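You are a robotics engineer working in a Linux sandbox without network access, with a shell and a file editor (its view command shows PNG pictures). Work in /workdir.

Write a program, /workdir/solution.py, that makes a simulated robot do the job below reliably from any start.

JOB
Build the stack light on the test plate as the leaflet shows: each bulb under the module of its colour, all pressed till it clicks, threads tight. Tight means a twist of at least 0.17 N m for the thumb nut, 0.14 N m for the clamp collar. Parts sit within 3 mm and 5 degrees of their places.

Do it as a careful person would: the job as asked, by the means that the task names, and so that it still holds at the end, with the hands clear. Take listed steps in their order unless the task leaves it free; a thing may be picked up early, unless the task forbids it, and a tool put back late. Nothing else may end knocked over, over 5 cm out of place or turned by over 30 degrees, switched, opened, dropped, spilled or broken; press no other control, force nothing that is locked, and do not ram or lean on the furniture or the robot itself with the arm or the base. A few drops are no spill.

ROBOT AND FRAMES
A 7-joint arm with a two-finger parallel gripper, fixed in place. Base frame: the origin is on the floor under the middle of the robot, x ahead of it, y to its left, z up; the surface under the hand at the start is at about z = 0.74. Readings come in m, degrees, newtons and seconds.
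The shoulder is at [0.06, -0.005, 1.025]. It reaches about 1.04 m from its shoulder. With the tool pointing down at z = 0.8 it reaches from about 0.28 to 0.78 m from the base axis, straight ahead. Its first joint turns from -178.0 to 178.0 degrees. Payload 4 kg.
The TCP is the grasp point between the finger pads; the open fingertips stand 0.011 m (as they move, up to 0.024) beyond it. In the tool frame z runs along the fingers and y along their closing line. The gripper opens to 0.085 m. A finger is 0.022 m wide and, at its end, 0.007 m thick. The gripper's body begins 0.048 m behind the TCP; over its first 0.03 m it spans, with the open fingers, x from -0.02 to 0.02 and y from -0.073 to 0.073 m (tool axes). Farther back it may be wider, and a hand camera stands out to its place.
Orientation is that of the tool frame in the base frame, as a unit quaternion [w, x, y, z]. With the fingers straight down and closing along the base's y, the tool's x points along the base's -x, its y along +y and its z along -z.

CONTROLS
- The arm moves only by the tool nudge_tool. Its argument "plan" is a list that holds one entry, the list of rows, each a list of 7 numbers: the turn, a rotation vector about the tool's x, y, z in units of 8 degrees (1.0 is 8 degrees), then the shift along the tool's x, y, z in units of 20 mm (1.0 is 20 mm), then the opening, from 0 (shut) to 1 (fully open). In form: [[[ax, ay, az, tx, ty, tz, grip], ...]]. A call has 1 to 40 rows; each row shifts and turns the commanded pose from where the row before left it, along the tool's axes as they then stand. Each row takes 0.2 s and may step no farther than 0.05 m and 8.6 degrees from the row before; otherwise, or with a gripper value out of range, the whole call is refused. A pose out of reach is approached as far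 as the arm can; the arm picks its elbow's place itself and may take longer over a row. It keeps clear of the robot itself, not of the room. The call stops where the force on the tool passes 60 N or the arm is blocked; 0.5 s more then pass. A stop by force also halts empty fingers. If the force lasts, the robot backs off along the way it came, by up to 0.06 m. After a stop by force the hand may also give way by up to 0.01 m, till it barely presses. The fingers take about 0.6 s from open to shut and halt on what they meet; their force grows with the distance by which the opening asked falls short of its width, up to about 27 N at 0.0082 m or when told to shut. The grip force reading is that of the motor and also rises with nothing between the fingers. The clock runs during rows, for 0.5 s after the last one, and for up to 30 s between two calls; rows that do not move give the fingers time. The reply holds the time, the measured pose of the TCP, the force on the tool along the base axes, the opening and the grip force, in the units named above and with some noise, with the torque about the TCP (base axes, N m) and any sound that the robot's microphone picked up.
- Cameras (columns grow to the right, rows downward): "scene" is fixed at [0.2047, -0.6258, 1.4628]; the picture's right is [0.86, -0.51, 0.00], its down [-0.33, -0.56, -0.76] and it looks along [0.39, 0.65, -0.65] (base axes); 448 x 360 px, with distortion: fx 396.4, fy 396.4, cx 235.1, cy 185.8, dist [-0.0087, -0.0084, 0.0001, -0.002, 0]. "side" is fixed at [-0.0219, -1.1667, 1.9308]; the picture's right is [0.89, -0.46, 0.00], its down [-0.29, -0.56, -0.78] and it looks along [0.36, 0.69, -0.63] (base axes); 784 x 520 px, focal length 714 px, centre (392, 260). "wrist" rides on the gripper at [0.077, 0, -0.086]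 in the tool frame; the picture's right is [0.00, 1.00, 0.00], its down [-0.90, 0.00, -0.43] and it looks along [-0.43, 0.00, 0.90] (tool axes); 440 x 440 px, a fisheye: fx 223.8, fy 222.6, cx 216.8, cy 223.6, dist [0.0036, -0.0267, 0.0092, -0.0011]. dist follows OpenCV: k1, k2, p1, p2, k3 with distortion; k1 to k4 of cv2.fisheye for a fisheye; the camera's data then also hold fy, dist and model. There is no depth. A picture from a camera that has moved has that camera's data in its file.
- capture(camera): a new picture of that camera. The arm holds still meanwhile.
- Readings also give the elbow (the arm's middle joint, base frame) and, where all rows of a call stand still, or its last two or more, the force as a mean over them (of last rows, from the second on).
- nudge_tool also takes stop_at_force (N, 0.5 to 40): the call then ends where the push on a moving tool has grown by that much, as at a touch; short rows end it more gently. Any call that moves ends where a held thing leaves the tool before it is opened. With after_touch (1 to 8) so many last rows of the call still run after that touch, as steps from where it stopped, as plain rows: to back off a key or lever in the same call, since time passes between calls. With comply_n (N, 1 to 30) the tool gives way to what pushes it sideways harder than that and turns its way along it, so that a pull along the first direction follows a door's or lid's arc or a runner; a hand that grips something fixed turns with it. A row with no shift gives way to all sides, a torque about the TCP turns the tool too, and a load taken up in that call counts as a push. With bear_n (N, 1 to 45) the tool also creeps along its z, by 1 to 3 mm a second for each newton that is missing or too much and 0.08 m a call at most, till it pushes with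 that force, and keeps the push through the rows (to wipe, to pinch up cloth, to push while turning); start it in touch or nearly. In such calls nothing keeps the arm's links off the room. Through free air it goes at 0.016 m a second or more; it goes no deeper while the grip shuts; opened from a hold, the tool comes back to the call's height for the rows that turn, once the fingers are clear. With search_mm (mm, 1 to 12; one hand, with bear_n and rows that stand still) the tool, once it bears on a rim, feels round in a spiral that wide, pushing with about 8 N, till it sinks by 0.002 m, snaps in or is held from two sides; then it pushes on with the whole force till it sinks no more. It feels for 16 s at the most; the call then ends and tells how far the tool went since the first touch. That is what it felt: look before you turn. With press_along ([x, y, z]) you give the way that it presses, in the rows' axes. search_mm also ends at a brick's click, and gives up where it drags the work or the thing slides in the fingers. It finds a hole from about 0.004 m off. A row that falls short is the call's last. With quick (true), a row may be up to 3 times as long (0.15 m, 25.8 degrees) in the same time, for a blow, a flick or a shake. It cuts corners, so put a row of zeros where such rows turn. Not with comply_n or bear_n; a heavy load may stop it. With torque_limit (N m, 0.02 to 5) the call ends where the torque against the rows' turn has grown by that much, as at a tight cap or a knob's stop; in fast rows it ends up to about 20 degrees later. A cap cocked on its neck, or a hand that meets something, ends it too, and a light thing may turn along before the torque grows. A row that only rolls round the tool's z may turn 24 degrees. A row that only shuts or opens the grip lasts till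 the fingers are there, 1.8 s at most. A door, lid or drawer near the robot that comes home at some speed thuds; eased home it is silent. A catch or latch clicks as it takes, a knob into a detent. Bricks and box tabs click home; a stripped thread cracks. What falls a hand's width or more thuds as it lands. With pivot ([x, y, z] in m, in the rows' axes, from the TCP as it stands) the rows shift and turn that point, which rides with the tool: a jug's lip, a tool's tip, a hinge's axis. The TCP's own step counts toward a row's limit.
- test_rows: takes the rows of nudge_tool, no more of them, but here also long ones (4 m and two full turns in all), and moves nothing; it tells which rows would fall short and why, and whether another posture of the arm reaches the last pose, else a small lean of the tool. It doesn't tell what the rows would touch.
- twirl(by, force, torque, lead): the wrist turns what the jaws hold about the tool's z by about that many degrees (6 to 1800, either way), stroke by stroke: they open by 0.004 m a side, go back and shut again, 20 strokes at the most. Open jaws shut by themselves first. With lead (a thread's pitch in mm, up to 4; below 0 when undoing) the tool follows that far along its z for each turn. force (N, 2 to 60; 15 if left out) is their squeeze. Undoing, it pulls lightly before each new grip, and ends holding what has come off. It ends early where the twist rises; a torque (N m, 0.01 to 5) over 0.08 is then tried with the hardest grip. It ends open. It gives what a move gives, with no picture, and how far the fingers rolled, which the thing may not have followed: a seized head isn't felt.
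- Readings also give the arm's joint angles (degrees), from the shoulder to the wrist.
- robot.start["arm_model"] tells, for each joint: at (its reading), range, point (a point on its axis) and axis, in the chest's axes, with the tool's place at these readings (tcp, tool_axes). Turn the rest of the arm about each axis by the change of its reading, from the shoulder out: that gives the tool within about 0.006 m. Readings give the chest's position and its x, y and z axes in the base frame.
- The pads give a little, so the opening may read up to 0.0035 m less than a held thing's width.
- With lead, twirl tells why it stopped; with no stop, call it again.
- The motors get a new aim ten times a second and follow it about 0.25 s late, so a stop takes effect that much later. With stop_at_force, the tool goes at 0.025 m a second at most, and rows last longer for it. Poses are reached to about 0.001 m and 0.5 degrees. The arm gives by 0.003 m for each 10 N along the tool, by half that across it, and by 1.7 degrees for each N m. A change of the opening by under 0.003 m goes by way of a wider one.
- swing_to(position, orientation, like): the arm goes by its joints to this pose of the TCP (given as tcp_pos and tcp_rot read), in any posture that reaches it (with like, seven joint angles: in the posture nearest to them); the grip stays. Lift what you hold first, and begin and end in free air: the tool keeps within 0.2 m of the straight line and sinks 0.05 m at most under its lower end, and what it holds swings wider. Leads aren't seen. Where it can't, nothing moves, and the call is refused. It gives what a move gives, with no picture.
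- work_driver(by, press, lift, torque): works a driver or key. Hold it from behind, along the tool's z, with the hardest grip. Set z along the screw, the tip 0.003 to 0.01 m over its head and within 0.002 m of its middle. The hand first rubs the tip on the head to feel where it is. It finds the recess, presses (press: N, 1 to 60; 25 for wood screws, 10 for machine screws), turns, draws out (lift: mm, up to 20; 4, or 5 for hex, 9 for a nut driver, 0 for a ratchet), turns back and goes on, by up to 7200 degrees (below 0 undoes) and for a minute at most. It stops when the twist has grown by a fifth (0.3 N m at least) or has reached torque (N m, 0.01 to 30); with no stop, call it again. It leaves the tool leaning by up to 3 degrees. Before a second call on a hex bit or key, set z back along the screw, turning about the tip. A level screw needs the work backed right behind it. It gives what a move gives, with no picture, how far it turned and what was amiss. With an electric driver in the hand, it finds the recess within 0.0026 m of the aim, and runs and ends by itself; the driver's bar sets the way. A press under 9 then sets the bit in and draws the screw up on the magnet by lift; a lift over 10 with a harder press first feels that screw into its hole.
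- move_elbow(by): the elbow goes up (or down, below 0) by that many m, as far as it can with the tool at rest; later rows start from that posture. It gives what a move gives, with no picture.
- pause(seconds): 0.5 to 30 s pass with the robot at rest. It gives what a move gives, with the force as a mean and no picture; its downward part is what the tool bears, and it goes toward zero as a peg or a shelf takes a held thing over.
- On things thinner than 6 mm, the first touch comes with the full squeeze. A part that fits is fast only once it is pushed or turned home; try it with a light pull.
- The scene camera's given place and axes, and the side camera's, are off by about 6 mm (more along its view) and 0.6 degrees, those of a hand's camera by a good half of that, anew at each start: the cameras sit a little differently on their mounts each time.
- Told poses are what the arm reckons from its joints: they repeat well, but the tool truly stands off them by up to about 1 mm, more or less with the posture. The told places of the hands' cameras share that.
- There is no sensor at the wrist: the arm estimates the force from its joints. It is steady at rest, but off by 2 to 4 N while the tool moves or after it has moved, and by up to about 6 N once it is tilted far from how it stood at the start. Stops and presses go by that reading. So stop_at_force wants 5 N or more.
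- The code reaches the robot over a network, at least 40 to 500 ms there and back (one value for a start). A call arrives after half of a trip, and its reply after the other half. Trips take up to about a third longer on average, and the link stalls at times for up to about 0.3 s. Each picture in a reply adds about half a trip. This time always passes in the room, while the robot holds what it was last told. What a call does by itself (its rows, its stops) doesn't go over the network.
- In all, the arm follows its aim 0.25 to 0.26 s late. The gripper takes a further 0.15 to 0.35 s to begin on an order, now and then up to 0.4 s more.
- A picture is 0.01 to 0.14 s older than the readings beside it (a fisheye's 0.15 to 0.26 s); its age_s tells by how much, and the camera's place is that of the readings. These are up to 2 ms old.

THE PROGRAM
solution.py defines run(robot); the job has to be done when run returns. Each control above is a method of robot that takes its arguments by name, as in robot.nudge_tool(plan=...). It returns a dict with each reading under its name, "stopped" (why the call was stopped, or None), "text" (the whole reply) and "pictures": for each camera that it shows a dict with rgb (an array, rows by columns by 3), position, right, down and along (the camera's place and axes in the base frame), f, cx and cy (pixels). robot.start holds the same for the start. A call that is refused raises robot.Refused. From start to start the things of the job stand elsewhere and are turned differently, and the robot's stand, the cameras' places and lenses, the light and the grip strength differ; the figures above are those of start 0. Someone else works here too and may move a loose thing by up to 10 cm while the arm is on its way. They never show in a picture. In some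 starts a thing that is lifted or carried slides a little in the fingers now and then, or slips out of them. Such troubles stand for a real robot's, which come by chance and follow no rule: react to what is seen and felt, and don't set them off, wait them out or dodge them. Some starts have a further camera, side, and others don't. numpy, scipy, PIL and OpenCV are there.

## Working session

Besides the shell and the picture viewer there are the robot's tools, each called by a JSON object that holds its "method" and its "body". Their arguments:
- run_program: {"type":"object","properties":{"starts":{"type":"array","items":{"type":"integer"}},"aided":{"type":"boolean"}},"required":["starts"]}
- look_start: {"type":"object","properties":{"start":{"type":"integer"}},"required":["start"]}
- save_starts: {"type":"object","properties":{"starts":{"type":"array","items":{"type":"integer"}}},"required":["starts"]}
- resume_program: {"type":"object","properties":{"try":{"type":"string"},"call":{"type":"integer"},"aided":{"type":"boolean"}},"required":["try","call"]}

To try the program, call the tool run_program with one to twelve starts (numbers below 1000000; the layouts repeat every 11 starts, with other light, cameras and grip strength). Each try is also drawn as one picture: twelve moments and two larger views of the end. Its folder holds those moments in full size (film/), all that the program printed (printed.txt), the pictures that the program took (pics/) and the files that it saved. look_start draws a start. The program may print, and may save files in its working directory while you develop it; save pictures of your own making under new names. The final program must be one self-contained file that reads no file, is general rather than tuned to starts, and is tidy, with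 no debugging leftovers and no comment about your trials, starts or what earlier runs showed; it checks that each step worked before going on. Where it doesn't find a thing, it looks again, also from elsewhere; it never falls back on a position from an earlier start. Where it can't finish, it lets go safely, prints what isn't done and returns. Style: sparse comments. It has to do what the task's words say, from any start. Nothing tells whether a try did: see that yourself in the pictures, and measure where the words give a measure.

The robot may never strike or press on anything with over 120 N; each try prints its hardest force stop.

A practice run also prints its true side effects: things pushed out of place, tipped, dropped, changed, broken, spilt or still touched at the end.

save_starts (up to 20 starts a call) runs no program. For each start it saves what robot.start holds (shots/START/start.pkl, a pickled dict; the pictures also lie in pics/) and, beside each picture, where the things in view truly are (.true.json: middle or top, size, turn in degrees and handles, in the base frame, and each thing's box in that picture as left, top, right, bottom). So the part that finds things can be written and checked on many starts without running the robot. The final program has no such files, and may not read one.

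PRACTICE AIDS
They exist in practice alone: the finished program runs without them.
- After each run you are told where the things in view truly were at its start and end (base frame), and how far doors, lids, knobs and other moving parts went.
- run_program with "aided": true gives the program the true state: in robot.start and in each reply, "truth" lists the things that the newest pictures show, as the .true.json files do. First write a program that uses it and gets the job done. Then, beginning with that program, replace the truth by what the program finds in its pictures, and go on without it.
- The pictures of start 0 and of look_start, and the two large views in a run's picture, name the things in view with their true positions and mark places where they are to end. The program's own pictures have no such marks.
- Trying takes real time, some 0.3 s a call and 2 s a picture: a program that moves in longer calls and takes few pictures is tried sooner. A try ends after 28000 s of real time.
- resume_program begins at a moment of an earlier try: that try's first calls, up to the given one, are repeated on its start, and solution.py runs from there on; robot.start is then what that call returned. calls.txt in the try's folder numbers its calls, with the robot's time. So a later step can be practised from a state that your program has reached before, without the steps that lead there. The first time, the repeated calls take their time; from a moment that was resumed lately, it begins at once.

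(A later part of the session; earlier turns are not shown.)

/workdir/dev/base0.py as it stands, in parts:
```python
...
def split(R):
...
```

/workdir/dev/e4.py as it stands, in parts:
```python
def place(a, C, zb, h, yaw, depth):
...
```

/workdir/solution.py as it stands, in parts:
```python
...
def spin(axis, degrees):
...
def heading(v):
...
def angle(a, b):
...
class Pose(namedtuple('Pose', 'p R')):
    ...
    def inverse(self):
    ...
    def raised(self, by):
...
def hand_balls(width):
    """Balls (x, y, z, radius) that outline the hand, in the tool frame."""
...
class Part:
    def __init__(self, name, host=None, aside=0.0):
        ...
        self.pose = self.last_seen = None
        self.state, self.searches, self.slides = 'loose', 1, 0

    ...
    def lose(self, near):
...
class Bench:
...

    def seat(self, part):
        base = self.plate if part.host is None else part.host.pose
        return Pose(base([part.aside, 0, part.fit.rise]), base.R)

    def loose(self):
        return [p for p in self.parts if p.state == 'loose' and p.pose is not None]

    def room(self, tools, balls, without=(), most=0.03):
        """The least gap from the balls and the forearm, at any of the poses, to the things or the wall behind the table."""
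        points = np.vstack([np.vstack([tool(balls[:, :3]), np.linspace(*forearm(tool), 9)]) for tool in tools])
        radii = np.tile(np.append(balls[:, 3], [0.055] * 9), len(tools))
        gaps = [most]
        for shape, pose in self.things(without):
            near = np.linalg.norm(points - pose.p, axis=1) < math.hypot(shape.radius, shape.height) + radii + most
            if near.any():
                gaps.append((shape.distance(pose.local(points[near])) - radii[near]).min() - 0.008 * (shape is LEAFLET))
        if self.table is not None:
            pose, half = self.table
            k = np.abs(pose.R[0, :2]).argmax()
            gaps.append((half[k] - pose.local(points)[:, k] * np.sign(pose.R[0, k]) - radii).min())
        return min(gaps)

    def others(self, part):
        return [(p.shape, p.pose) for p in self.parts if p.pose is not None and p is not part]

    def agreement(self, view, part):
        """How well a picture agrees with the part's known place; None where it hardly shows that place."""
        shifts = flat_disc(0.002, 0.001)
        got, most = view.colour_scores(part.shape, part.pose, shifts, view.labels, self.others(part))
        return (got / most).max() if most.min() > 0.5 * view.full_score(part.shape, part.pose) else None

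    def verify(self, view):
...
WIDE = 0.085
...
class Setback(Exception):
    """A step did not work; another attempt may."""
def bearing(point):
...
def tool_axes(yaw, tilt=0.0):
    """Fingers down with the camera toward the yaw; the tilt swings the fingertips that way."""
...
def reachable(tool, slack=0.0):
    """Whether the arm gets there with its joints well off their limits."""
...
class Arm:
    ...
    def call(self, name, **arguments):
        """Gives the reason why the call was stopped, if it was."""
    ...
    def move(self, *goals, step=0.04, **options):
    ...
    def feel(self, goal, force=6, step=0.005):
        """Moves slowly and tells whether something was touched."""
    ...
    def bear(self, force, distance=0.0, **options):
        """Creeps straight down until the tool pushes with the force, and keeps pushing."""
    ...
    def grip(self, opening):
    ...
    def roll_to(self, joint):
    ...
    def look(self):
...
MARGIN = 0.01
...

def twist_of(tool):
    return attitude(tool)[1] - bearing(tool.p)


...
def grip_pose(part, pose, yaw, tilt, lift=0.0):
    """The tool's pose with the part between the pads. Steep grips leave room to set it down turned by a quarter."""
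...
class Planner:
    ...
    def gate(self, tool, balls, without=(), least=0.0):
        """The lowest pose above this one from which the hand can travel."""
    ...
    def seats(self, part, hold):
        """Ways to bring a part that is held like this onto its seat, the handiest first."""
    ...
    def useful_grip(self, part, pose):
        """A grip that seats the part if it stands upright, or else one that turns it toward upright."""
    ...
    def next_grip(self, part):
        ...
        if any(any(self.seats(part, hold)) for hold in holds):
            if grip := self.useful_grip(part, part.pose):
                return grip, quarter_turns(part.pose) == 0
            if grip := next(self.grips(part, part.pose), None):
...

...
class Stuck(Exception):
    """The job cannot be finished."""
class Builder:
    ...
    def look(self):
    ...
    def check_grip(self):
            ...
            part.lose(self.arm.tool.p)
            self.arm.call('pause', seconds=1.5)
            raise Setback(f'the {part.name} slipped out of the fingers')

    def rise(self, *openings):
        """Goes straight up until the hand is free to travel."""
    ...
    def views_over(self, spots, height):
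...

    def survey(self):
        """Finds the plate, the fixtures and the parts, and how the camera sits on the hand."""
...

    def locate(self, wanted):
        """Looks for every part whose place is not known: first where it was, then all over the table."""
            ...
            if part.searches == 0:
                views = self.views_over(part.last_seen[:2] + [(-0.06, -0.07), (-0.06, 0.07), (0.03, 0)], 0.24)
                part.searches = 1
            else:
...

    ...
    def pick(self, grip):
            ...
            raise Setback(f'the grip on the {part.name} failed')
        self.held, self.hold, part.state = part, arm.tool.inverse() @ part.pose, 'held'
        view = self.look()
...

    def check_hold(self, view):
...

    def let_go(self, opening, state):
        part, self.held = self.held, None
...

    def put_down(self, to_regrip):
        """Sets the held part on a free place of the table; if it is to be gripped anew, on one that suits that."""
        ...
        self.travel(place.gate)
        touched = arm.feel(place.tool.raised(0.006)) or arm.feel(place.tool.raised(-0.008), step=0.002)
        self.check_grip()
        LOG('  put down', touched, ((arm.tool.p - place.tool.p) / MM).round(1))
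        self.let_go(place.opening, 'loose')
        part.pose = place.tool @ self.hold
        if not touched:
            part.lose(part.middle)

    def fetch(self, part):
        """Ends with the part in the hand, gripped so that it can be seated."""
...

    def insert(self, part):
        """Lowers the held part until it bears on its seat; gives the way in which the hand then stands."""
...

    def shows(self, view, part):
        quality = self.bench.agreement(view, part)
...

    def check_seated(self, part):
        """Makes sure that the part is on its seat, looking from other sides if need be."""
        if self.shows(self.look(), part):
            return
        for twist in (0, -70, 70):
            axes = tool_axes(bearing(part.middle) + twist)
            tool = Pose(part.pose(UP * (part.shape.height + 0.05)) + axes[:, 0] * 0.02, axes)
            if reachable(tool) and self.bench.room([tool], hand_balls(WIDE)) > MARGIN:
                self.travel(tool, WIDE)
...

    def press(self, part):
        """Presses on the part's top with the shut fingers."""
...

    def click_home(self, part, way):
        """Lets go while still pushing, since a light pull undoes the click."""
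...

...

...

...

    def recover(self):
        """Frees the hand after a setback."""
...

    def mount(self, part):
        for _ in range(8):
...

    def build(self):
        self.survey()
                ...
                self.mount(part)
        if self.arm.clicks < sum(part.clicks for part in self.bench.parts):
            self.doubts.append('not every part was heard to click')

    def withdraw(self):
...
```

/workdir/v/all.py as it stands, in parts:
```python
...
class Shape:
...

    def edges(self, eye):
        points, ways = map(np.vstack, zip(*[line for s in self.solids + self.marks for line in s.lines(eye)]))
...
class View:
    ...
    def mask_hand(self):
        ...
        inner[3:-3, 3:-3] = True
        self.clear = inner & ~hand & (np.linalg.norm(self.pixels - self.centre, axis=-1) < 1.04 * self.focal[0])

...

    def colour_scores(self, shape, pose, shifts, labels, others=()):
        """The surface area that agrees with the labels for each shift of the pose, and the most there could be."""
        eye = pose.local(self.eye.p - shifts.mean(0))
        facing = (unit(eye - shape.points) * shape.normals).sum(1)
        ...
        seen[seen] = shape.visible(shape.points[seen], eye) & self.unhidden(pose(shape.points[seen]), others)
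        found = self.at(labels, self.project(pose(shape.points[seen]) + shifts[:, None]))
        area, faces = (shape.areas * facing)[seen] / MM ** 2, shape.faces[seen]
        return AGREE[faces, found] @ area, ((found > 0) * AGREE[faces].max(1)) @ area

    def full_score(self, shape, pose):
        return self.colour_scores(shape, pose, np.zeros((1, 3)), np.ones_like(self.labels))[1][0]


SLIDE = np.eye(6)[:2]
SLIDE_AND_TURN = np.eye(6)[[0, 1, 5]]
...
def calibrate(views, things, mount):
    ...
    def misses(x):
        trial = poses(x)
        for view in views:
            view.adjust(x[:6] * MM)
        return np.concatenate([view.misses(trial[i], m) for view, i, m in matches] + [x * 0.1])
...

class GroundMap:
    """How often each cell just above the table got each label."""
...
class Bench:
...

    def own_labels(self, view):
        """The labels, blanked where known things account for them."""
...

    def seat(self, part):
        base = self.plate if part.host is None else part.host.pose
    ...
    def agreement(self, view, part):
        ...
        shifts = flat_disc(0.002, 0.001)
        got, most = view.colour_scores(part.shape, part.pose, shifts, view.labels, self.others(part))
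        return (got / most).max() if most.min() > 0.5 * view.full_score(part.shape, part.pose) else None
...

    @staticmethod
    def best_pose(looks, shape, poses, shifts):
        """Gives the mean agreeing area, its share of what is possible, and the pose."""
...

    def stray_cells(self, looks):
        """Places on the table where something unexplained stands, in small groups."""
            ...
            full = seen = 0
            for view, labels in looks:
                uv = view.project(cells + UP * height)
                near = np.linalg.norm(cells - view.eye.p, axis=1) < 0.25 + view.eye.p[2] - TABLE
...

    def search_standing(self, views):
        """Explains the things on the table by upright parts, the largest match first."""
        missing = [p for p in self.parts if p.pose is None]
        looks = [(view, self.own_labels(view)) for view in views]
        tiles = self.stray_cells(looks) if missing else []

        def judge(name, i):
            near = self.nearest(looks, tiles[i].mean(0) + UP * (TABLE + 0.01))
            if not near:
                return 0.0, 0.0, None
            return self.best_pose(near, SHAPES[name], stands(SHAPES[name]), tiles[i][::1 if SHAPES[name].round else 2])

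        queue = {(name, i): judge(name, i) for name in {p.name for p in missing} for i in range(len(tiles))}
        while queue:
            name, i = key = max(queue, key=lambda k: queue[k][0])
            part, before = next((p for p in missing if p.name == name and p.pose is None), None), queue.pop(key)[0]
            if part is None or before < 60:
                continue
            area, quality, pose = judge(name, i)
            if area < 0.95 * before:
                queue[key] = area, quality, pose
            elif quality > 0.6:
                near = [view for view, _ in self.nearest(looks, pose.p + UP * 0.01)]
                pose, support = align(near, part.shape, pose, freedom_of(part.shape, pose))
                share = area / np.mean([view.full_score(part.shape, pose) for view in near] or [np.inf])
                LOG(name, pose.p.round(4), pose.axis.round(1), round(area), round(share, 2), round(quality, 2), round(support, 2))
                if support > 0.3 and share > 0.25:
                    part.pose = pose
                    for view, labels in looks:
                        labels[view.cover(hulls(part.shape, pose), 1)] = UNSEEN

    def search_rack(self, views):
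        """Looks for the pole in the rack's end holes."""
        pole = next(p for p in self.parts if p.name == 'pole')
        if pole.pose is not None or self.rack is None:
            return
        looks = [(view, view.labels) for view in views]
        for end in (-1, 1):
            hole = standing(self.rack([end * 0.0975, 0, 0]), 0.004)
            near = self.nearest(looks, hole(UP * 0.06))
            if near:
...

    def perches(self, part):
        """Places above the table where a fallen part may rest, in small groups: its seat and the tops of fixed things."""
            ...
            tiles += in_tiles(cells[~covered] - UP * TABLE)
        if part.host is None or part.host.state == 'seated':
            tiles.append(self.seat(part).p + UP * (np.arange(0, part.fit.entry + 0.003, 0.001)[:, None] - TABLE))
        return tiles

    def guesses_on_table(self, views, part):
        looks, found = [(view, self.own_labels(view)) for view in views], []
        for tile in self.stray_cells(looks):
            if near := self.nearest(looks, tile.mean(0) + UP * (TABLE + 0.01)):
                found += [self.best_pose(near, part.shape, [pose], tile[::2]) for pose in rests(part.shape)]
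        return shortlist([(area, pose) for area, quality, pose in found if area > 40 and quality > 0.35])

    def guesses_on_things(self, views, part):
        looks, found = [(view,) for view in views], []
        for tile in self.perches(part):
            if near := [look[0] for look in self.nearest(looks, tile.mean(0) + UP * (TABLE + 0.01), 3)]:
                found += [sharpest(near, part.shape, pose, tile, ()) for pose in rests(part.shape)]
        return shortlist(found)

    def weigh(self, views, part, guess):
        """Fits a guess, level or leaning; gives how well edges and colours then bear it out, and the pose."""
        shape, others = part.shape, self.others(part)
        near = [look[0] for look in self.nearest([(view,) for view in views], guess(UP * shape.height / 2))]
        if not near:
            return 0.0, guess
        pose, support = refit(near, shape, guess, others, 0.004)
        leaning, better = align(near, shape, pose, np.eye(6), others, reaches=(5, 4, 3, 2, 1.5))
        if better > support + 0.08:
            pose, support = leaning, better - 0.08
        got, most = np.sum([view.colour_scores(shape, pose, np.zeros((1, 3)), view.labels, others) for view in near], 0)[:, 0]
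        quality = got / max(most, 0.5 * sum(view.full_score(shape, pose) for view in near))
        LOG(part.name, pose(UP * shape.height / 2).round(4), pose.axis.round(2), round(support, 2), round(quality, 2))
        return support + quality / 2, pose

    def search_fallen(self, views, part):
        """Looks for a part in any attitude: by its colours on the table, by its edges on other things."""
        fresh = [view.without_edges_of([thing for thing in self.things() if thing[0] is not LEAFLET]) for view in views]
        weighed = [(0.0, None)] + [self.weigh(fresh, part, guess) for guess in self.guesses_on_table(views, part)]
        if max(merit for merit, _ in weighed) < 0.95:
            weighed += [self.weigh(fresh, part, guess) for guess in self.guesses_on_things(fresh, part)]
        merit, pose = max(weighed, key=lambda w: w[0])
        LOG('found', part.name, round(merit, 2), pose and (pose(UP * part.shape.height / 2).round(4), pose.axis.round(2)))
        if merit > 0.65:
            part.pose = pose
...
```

View /workdir/v/a.png

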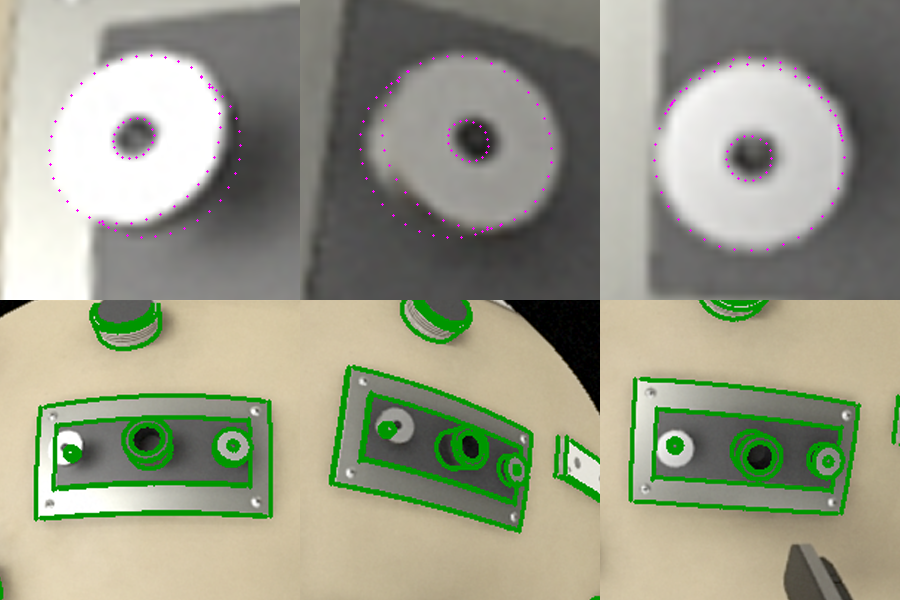

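```bash
cd /workdir; cat > dev/ed.py <<'E'
A,B,C,D,E_,F,Z=[f'/workdir/src/{x}.py' for x in 'a_shapes b_view c_world d_arm e_plan f_job z_dbg'.split()]
def sub(f,a,b,n=1):
    s=open(f).read(); assert s.count(a)>=1,(f,a); open(f,'w').write(s.replace(a,b,n))
def between(f,a,b,new):
    s=open(f).read(); i=s.index(a); j=s.index(b,i) if b else len(s); open(f,'w').write(s[:i]+new+s[j:])
E
python - <<'E'
exec(open('dev/ed.py').read())
between(C,'''    @staticmethod
    def best_pose''','    def stray_cells','')
sub(C,'class GroundMap','''def nearest(views, point, count=4):
    near = [view for view in views if view.at(view.shown, view.project(point))]
    return sorted(near, key=lambda view: np.linalg.norm(view.eye.p - point))[:count]


def best_pose(views, shape, poses, shifts):
    """Gives the mean area whose colours agree, its share of what is possible, and the pose."""
    best = (0.0, 0.0, None)
    for pose in poses if views else ():
        got, most = np.mean([view.colour_scores(shape, pose, shifts) for view in views], 0)
        i = got.argmax()
        if got[i] > best[0]:
            best = (got[i], got[i] / most[i], pose.shifted(shifts[i]))
    return best


class GroundMap''')
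sub(B,'self.clear = inner & ~hand','self.clear = self.shown = inner & ~hand')
sub(B,'def colour_scores(self, shape, pose, shifts, labels, others=()):','def colour_scores(self, shape, pose, shifts, others=()):')
sub(B,'found = self.at(labels, self.project','found = self.at(self.labels, self.project')
between(B,'    def full_score','\n\nSLIDE =','''    def full_score(self, shape, pose):
        """The colour score that a thing would get if nothing hid it."""
        areas, seen = shape.shown_areas(pose.local(self.eye.p))
        return AGREE[shape.faces[seen]].max(1) @ areas[seen]
''')
between(B,'        eye = pose.local(self.eye.p - shifts.mean(0))','        return AGREE[faces, found]','''        areas, seen = shape.shown_areas(pose.local(self.eye.p - shifts.mean(0)))
        seen[seen] = self.unhidden(pose(shape.points[seen]), others)
        found = self.at(self.labels, self.project(pose(shape.points[seen]) + shifts[:, None]))
        area, faces = areas[seen], shape.faces[seen]
''')
sub(A,'''    def edges(self, eye):''','''    def shown_areas(self, eye):
        """The area (square mm) that each patch of the surface turns to the eye, and which patches are in sight."""
        facing = (unit(eye - self.points) * self.normals).sum(1)
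        seen = facing > 0.05
        seen[seen] = self.visible(self.points[seen], eye)
        return self.areas * facing / MM ** 2, seen

    def edges(self, eye):''')
between(C,'    def own_labels','    def seat(','''    def unexplained(self, view):
        """The picture with its labels blanked where known things account for them."""
        labels, ground = view.labels.copy(), view.ground()
        labels[(self.inset(ground) < 0.004) & (labels >= SHADE) & np.isin(labels, (BLUE, AMBER, RED), invert=True)] = 0
        labels[self.inset(ground) < -0.06] = UNSEEN
        for shape, pose in self.things():
            cover = view.cover(hulls(shape, pose), 4 if shape is LEAFLET else 1)
            labels[cover & (labels < BLUE if shape in (PLATE, RACK) else True)] = UNSEEN
        view = copy.copy(view)
        view.labels = labels
        return view

''')
sub(C,'shifts, view.labels, self.others(part))','shifts, self.others(part))')
sub(C,'def stray_cells(self, looks):','def stray_cells(self, views):')
sub(C,'''            for view, labels in looks:
                uv =''','''            for view in views:
                labels, uv = view.labels,''')
between(C,'    def search_standing','    def perches','''    def search_standing(self, views):
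        """Explains the things on the table by upright parts, the largest match first."""
        missing = [p for p in self.parts if p.pose is None]
        views = [self.unexplained(view) for view in views]
        tiles = self.stray_cells(views)

        def judge(name, i):
            near, shape = nearest(views, tiles[i].mean(0) + UP * (TABLE + 0.01)), SHAPES[name]
            return best_pose(near, shape, stands(shape), tiles[i][::1 if shape.round else 2])

        queue = {(name, i): judge(name, i) for name in {p.name for p in missing} for i in range(len(tiles))}
        while queue:
            name, i = key = max(queue, key=lambda k: queue[k][0])
            part, before = next((p for p in missing if p.name == name and p.pose is None), None), queue.pop(key)[0]
            if part is None or before < 60:
                continue
            area, quality, pose = judge(name, i)
            if area < 0.95 * before:
                queue[key] = area, quality, pose
            elif quality > 0.6:
                near = nearest(views, pose.p + UP * 0.01)
                pose, support = align(near, part.shape, pose, freedom_of(part.shape, pose))
                share = area / np.mean([view.full_score(part.shape, pose) for view in near] or [np.inf])
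                LOG(name, pose.p.round(4), pose.axis.round(1), round(area), round(share, 2), round(quality, 2), round(support, 2))
                if support > 0.3 and share > 0.25:
                    part.pose = pose
                    for view in views:
                        view.labels[view.cover(hulls(part.shape, pose), 1)] = UNSEEN

    def search_rack(self, views):
        """Looks for the pole in the rack's end holes."""
        pole = next(p for p in self.parts if p.name == 'pole')
        if pole.pose is not None or self.rack is None:
            return
        for end in (-1, 1):
            hole = standing(self.rack([end * 0.0975, 0, 0]), 0.004)
            near = nearest(views, hole(UP * 0.06))
            _, quality, pose = best_pose(near, pole.shape, [hole], flat_disc(0.005, 0.001))
            if quality > 0.55:
                pose, support = align(near, pole.shape, pose, SLIDE)
                LOG('pole', pose.p.round(4), round(quality, 2), round(support, 2))
                if support > 0.3:
                    pole.pose = pose

''')
between(C,'    def guesses_on_table','    def search_fallen','''    def guesses_on_table(self, views, part):
        views, found = [self.unexplained(view) for view in views], []
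        for tile in self.stray_cells(views):
            near = nearest(views, tile.mean(0) + UP * (TABLE + 0.01))
            found += [best_pose(near, part.shape, [pose], tile[::2]) for pose in rests(part.shape)]
        return shortlist([(area, pose) for area, quality, pose in found if area > 40 and quality > 0.35])

    def guesses_on_things(self, views, part):
        found = []
        for tile in self.perches(part):
            if near := nearest(views, tile.mean(0) + UP * (TABLE + 0.01), 3):
                found += [sharpest(near, part.shape, pose, tile, ()) for pose in rests(part.shape)]
        return shortlist(found)

    def sunk(self, shape, pose):
        """How deep a part would stick in the table or in the flat things on it."""
        points = np.vstack(hulls(shape, pose))
        gaps = [solid.distance(at.local(points)).min() for other, at in self.things() for solid in other.solids
                if isinstance(solid, Block)]
        return -min(0, points[:, 2].min() - TABLE, *gaps)

    def weigh(self, views, part, guess):
        """Fits a guess, level or leaning; gives how well edges and colours then bear it out, and the pose."""
        shape, others = part.shape, self.others(part)
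        near = nearest(views, guess(UP * shape.height / 2))
        if not near:
            return 0.0, guess
        pose, support = refit(near, shape, guess, others, 0.004)
        leaning, better = align(near, shape, pose, np.eye(6), others, reaches=(5, 4, 3, 2, 1.5))
        support, better = (s - max(self.sunk(shape, p) - 0.0012, 0) / 0.012 for s, p in ((support, pose), (better - 0.08, leaning)))
        if better > support:
            pose, support = leaning, better
        got, most = np.sum([view.colour_scores(shape, pose, np.zeros((1, 3)), others) for view in near], 0)[:, 0]
        quality = got / max(most, 0.5 * sum(view.full_score(shape, pose) for view in near))
        LOG(part.name, pose(UP * shape.height / 2).round(4), pose.axis.round(2), round(support, 2), round(quality, 2))
        return support + quality / 2, pose

''')
E
(python dev/f1.py 016_start26,016_start30 & python dev/f1.py 016_start32,016_start33; python dev/f1.py 016_start37 102 | tail -17; wait) 2>&1 | cut -c1-200
```

```text
016_start32 52 found nut 1.25 (([0.4952, 0.1955, 0.747 ]), ([ 0.,  0., -1.])) | true ([0.496, 0.195, 0.747], 180) 3s
016_start32 213 found blue module 1.15 (([0.4838, 0.2931, 0.7608]), ([0., 0., 1.])) | true ([0.484, 0.293, 0.761], 0) 3s
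016_start33 91 found nut 1.33 (([ 0.5205, -0.0411,  0.747 ]), ([0., 0., 1.])) | true ([0.521, -0.042, 0.747], 0) 2s
016_start26 203 found housing 1.02 (([ 0.4568, -0.0982,  0.7608]), ([0., 0., 1.])) | true ([0.456, -0.098, 0.761], 0) 5s
016_start30 55 found nut 1.23 (([ 0.545 , -0.2469,  0.747 ]), ([ 0.,  0., -1.])) | true ([0.545, -0.247, 0.747], 180) 3s
016_start30 157 found pole 1.08 (([ 0.4051, -0.0756,  0.749 ]), ([-0.99,  0.15,  0.  ])) | true ([0.405, -0.076, 0.749], 90) 2s
016_start30 257 found housing 1.07 (([ 0.4087, -0.2492,  0.765 ]), ([-0.49, -0.87,  0.  ])) | true ([0.409, -0.249, 0.765], 90) 4s
nut [0.5571 0.0734 0.7685] [0. 0. 1.] 0.86 0.98
nut [0.5571 0.0734 0.7676] [ 0.02 -0.    1.  ] 0.81 0.98
nut [0.5571 0.0734 0.7676] [0.03 0.   1.  ] 0.81 0.98
nut [ 0.5908 -0.2694  0.76  ] [0. 0. 1.] 0.19 0.91
nut [0.5595 0.0761 0.7698] [-0.69 -0.71  0.17] 0.47 0.88
nut [ 0.5915 -0.2741  0.7647] [-0.73 -0.68  0.  ] 0.29 0.88
nut [ 0.5906 -0.2703  0.7663] [-0.54 -0.79  0.31] 0.27 0.91
nut [0.5577 0.0762 0.7692] [-0.13 -0.94  0.32] 0.42 0.87
nut [0.5593 0.0707 0.7701] [-0.57  0.79  0.22] 0.46 0.87
nut [0.5571 0.0759 0.7716] [ 0.1  -0.94  0.32] 0.38 0.89
nut [0.5588 0.0763 0.7697] [-0.47 -0.86  0.21] 0.46 0.89
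nut [ 0.5944 -0.2625  0.7706] [ 0.29 -0.63  0.71] 0.32 0.93
nut [0.5573 0.0736 0.7695] [ 0.  0. -1.] 0.51 0.95
nut [0.5604 0.0771 0.761 ] [ 0.  0. -1.] 0.29 0.77
nut [ 0.591  -0.2693  0.76  ] [ 0.  0. -1.] 0.18 0.92
nut [ 0.5911 -0.1195  0.76  ] [ 0.  0. -1.] 0.17 0.91
016_start37 102 found nut 1.35 (([0.5571, 0.0734, 0.7685]), ([0., 0., 1.])) | true ([0.558, 0.074, 0.767], 0) 19s
```

```bash
cd /workdir; python - <<'E'
exec(open('dev/ed.py').read())
sub(C,"self.state, self.searches, self.slides = 'loose', 1, 0","self.state, self.searches, self.slides, self.turns = 'loose', 1, 0, 0")
sub(C,'''    def loose(self):''','''    def is_due(self, part):
        return part.host is None or part.host.state == 'seated'

    def over_seat(self, part):
        """Whether a part that fell or was left there stands upright on its seat or just above."""
        seat = self.seat(part)
        return (np.linalg.norm((part.pose.p - seat.p)[:2]) < 0.003 and angle(part.pose.axis, UP) < 4
                and (part.shape.round or abs(part.pose.R[:, 0] @ seat.R[:, 1]) < 0.04))

    def lost_at_seat(self, part):
        return (part.pose is None and part.last_seen is not None and self.is_due(part)
                and np.linalg.norm((part.last_seen - self.seat(part).p)[:2]) < 0.05)

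    def loose(self):''')
sub(C,'''        gaps = [most]
        for shape, pose in self.things(without):''','''        gaps = [most]
        feared = [(p.shape, self.seat(p).raised(min(p.fit.entry, 0.027))) for p in self.parts if self.lost_at_seat(p)]
        for shape, pose in self.things(without) + feared:''')
sub(C,'''        if part.host is None or part.host.state == 'seated':
            tiles.append(self.seat(part).p + UP * (np.arange(0, part.fit.entry + 0.003, 0.001)[:, None] - TABLE))
''','''        if self.is_due(part):
            heights = np.arange(-0.006 if part.thread else 0, part.fit.entry + 0.003, 0.001)
            tiles.append(self.seat(part).p + UP * (heights[:, None] - TABLE))
''')
sub(C,'''        return support + quality / 2, pose''','''        return (support + quality / 2) * (support > 0.3 and quality > 0.25), pose''')
sub(C,'if merit > 0.65:','if merit > 0.7:')
sub(E_,'''            if grip := self.useful_grip(part, part.pose):
                return''','''            if not askew(part.pose) and (grip := self.useful_grip(part, part.pose)):
                return''')
sub(E_,'''def twist_of(''','''def squared(part, hold):
    """The hold after the pads have turned the part's axis parallel to themselves."""
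    waist, turn = hold(UP * part.fit.waist), np.cross(hold.axis, unit(hold.axis * [1, 0, 1]))
    axes = Rotation.from_rotvec(turn).as_matrix() @ hold.R
    return Pose(waist - axes[:, 2] * part.fit.waist, axes)


def twist_of(''')
sub(F,'''            self.arm.call('pause', seconds=1.5)
''','''            self.arm.grip(part.fit.width + 0.012)
            self.arm.call('pause', seconds=1.5)
''')
sub(F,'''    def survey(self):''','''    def views_of_seat(self, part):
        """Looks at the part's seat from up to three sides."""
        top = self.bench.seat(part)(UP * (part.shape.height + min(part.fit.entry, 0.027)))
        for twist in (0, -80, 80):
            axes = tool_axes(bearing(top) + twist)
            tool = Pose(top + UP * 0.04 + axes[:, 0] * 0.02, axes)
            if reachable(tool) and self.bench.room([tool], hand_balls(WIDE)) > MARGIN:
                self.travel(tool, WIDE)
                yield self.look()

    def survey(self):''')
sub(F,'''                views = self.views_over(part.last_seen[:2] + [(-0.06, -0.07), (-0.06, 0.07), (0.03, 0)], 0.24)
''','''                views = list(self.views_of_seat(part)) if self.bench.lost_at_seat(part) else []
                views += self.views_over(part.last_seen[:2] + [(-0.06, -0.07), (-0.06, 0.07), (0.03, 0)], 0.24)
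''')
sub(F,"part, arm.tool.inverse() @ part.pose, 'held'","part, squared(part, arm.tool.inverse() @ part.pose), 'held'")
between(F,'    def let_go','    def put_down','''    def let_go(self):
        part, self.held = self.held, None
        self.arm.grip(part.fit.width + 0.012)
        part.pose, part.state = self.arm.tool @ self.hold, 'loose'

''')
sub(F,'''        self.let_go(place.opening, 'loose')
        part.pose = place.tool @ self.hold
        if not touched:
            part.lose(part.middle)
''','''        self.let_go()
        self.rise()
        part.lose(part.middle)
''')
sub(F,"touched = arm.feel(place.tool.raised(0.006)) or arm.feel(place.tool.raised(-0.008), step=0.002)","touched = arm.feel(place.tool.raised(0.006)) or arm.feel(place.tool.raised(-0.008), step=0.002)")
between(F,'    def insert(','    def shows(','''    def bear_home(self, part):
        """Pushes the held part down, feeling for the way in if need be; tells whether it got onto its seat."""
        force = 10 if part.clicks else 7
        self.arm.bear(force, self.gap(part))
        if not self.is_home(part):
            self.arm.bear(force, search_mm=3)
            self.check_grip()
            self.arm.bear(force, self.gap(part))
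        return self.is_home(part)

    def insert(self, part):
        """Lowers the held part until it bears on its seat."""
        arm, fit, part.turns = self.arm, part.fit, 0
        for _ in range(3):
            way = next(self.plan.seats(part, self.hold), None)
            if way is None:
                raise Setback(f'the {part.name} cannot be seated with this grip')
            self.travel(way.gate)
            view = self.look()
            self.check_hold(view)
            if part.host:
                self.sight_stack(view, part)
            way = min(self.plan.seats(part, self.hold), key=lambda s: angle(s.tool.R[:, 0], way.tool.R[:, 0]), default=way)
            any(arm.feel(way.tool.raised(height + 0.003)) for height in sorted({fit.entry, fit.close}, reverse=True))
            self.check_grip()
            if self.bear_home(part):
                return
            arm.move(arm.tool.raised(way.gate.p[2] - arm.tool.p[2]), step=0.01)
            self.check_grip()
        raise Setback(f'the {part.name} does not go onto its seat')

''')
between(F,'    def check_seated(','    def press(','''    def check_seated(self, part):
        """Makes sure that the part is on its seat, looking from other sides if need be."""
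        self.rise()
        if not (self.shows(self.look(), part) or any(self.shows(view, part) for view in self.views_of_seat(part))):
            part.lose(part.middle)
            raise Setback(f'the {part.name} is not on its seat')

''')
between(F,'    def click_home(','    def recover(','''    def is_silent(self, part):
        return part.clicks and self.arm.clicks < self.clicks_due

    def click_home(self, part):
        """Lets go while still pushing, since a light pull undoes the click."""
        arm, seat = self.arm, self.bench.seat(part)
        if self.is_silent(part):
            arm.bear(18)
        self.let_go()
        if self.is_silent(part):
            LOG('  regrip')
            arm.move(arm.tool.shifted(seat.p - part.pose.p).raised(0.002))
            arm.grip(0)
            arm.bear(12, search_mm=4)
            arm.bear(15)
            arm.grip(part.fit.width + 0.012)
        part.pose, part.state = seat, 'seated'
        self.check_seated(part)
        if self.is_silent(part):
            self.press(part)

    def comes_off(self, part):
        """Tries a screwed part with a light pull; it stays in the hand if it comes off."""
        arm = self.arm
        arm.grip(0)
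        start = arm.tool
        self.held, self.hold, part.state = part, start.inverse() @ part.pose, 'held'
        if not arm.feel(start.raised(0.012), force=8, step=0.002):
            return True
        self.held, part.state = None, 'seated'
        arm.grip(part.fit.width + 0.009)
        arm.feel(start)
        return False

    def screw_home(self, part):
        """Runs the part down its thread, then tightens it well past what is asked, as the twist is felt only roughly."""
        arm, thread = self.arm, part.thread
        roll, yaw = arm.joints[6], heading(arm.tool.R[:, 0])
        self.held, part.state = None, 'seated'

        def twirl(**options):
            stopped = arm.call('twirl', lead=thread.pitch, **options)
            part.turns += arm.rolled / 360
            LOG('  twirl', stopped, arm.rolled, round(part.turns, 2), round((arm.tool @ self.hold).p[2] / MM - 740, 1), arm.width)
            arm.opening = part.fit.width + 0.009
            arm.roll_to(roll)
            part.pose = self.bench.seat(part).raised(-thread.length * min(part.turns / thread.turns, 1))
            arm.feel(grip_pose(part, part.pose, yaw, 0))
            return 'torque asked for' in stopped

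        snug = any(twirl(by=1800, torque=0.2) and part.turns > thread.turns - 0.3 for _ in range(5))
        if not snug and self.comes_off(part):
            raise Setback(f'the thread of the {part.name} did not take')
        firm = [twirl(by=120, force=60, torque=0.4) for _ in range(2)]
        self.check_seated(part)
        if not (snug or any(firm) or twirl(by=1800, force=60, torque=0.25)):
            self.doubts.append(f'the {part.name} may not be screwed tight')

''')
sub(F,'''        firm = [twirl(by=120, force=60, torque=0.4) for _ in range(2)]
        self.check_seated(part)
        if not (snug or any(firm) or twirl(by=1800, force=60, torque=0.25)):
            self.doubts.append(f'the {part.name} may not be screwed tight')
''','''        snug = snug or any(twirl(by=1800, force=60, torque=0.2) for _ in range(2))
        for _ in range(2):
            twirl(by=120, force=60, torque=0.4)
        self.check_seated(part)
        if not snug:
            self.doubts.append(f'the {part.name} may not be screwed tight')
''')
between(F,'    def mount(','    def build(','''    def seat(self, part):
        self.locate(part)
        if part.clicks and not self.is_silent(part) and self.bench.over_seat(part):
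            part.pose, part.state = self.bench.seat(part), 'seated'
            return
        self.fetch(part)
        if not (self.bench.over_seat(part) and self.bear_home(part)):
            self.insert(part)
        if part.thread:
            self.screw_home(part)
        else:
            self.click_home(part)

    def mount(self, part):
        self.clicks_due, redone = self.arm.clicks + 1, False
        for _ in range(10):
            try:
                self.seat(part)
                if not self.is_silent(part):
                    return
                if redone:
                    return self.doubts.append(f'the {part.name} was not heard to click')
                redone = True
                part.lose(part.middle)
                raise Setback(f'the {part.name} did not click')
            except Setback as why:
                print(f'{why}; trying again')
                self.recover()
        raise Stuck(f'the {part.name} could not be fitted')

''')
sub(F,'''        if self.arm.clicks < sum(part.clicks for part in self.bench.parts):
            self.doubts.append('not every part was heard to click')
''','')
s=open(Z).read()
s+='''

import random
DROP = 0.0


def _with_drops():
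    _travel = Builder.travel
    done = set()

    def travel(self, goal, opening=None):
        _travel(self, goal, opening)
        part = self.held
        if not DROP or part is None or id(part) in done:
            return
        done.add(id(part))
        rng = random.Random(int(self.bench.plate.p[1] * 1e7) + self.bench.parts.index(part))
        if rng.random() > DROP:
            return
        r = rng.choice([0.002, 0.006, 0.012, 0.025])
        lean = np.array([rng.uniform(-1, 1), rng.uniform(-1, 1), 0]) * rng.choice([0, 8, 18])
        tool = Pose(goal.p + [rng.uniform(-r, r), rng.uniform(-r, r), 0.006], spin(lean, 1) @ goal.R)
        LOG('DROP', part.name, ((tool.p - goal.p) / MM).round(), lean.round())
        self.arm.move(tool)
        self.arm.grip(min(part.fit.width + 0.02, WIDE))
        self.arm.grip(0)
        self.check_grip()
    Builder.travel = travel


_with_drops()
'''
open(Z,'w').write(s)
E
cat > dev/build.sh <<'E'
#!/bin/bash
# build.sh [drop probability]
cd /workdir; cat src/*.py | sed "s/^DROP = 0.0/DROP = ${1:-0.0}/" > solution.py; python -m pyflakes solution.py 2>/dev/null; python -c "import solution"
E
chmod +x dev/build.sh; dev/build.sh 0.45; cat dev/t7.py | head -30; (python dev/t7.py 0 & python dev/t7.py 1; wait) 2>&1 | tail -14 | cut -c1-200
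```

```text
exec(open('dev/lib.py').read())
for run in (RUNS[int(sys.argv[1])::2] if sys.argv[1].isdigit() else sys.argv[1:]):
    V=load(run,3,26); T=full_truth(V); t=time.time(); b=Bench(); lines=[]
    LOG=lambda *a: lines.append(' '.join(map(str,a)))
    C=np.array(T[3]['centre'][:2])+[-.04,.35]
    for v in V: b.prepare(v)
    b.find_plate(V[:1]); e0=(b.plate.p[:2]-C)*1000
    b.find_plate(V); e1=(b.plate.p[:2]-C)*1000; t1=time.time()-t
    b.mount,(b.plate,),mad=calibrate(V,[(PLATE,b.plate)],b.mount)
    m0=pickle.load(open(f'v/cal_{run}.pkl','rb'))[0]
    for v in V: b.prepare(v)
    b.find_fixtures(V); t2=time.time()-t
    b.find_missing(V); t3=time.time()-t
    print(run,'t %.0f %.0f %.0f'%(t1,t2,t3),e0.round(),e1.round(),((b.mount-m0)*1000).round(1),'rack',((b.rack.p[:2]-C)*1000).round(),round(heading(b.rack.R[:,0]),1),'leaf',((b.leaflet.p[:2]-C)*1000).round(),round(heading(b.leaflet.R[:,1])),'table',((b.table[0].p[:2]-C)*1000).round(),b.table[1],round(heading(b.table[0].R[:,0]),1))
    bad=[]; E=[]
    for p in b.parts:
        e=min(np.linalg.norm(p.middle-t['centre']) for n,t in zip(ORDER,T) if n==p.name) if p.pose else 9
        E.append(e*1000)
        if e>.004: bad.append((p.name,round(e*1000)))
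    print('   max err %.1f'%max(E),bad, 'min q/s',np.min([[float(x) for x in l.split()[-3:]] for l in lines if not l.startswith('pole')],0))
    if bad or not sys.argv[1].isdigit(): print('\n'.join('      '+l for l in lines))
006_start1 t 4 10 284 [2. 0.] [-2.  0.] [-0.7 -0.3 -1.3 -3.   2.4  4.1] rack [  39. -252.] 89.8 leaf [ 223. -192.] 0 table [34. -0.] [0.396 0.404] 0.0
Traceback (most recent call last):
  File "/workdir/dev/t7.py", line 20, in <module>
    print('   max err %.1f'%max(E),bad, 'min q/s',np.min([[float(x) for x in l.split()[-3:]] for l in lines if not l.startswith('pole')],0))
                                                           ~~~~~^^^
ValueError: could not convert string to float: '1.]'
007_start0 t 5 10 566 [-2.  2.] [-2.  2.] [-0.3 -1.7 -2.  -8.5  0.6  2.2] rack [  39. -252.] 89.9 leaf [ 223. -190.] 0 table [30.  2.] [0.404 0.396] 90.0
Traceback (most recent call last):
  File "/workdir/dev/t7.py", line 20, in <module>
    print('   max err %.1f'%max(E),bad, 'min q/s',np.min([[float(x) for x in l.split()[-3:]] for l in lines if not l.startswith('pole')],0))
                                                           ~~~~~^^^
ValueError: could not convert string to float: '1.]'
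```

```bash
cd /workdir; sed -i 's/b.find_missing(V); t3/b.search_rack(V); b.search_standing(V); t3/' dev/t7.py; (python dev/t7.py 007_start0 | head -2 & python dev/t7.py 006_start1 | head -2; wait) 2>&1 | cut -c1-200
```

```text
007_start0 t 5 13 29 [-2.  2.] [-2.  2.] [-0.3 -1.7 -2.  -8.5  0.6  2.2] rack [  39. -252.] 89.9 leaf [ 223. -190.] 0 table [30.  2.] [0.404 0.396] 90.0
   max err 3.1 [] min q/s [0.49 0.63 0.4 ]
006_start1 t 6 12 32 [2. 0.] [-2.  0.] [-0.7 -0.3 -1.3 -3.   2.4  4.1] rack [  39. -252.] 89.8 leaf [ 223. -192.] 0 table [34. -0.] [0.396 0.404] 0.0
   max err 9000.0 [('blue bulb', 9000)] min q/s [0.39 0.69 0.47]
```

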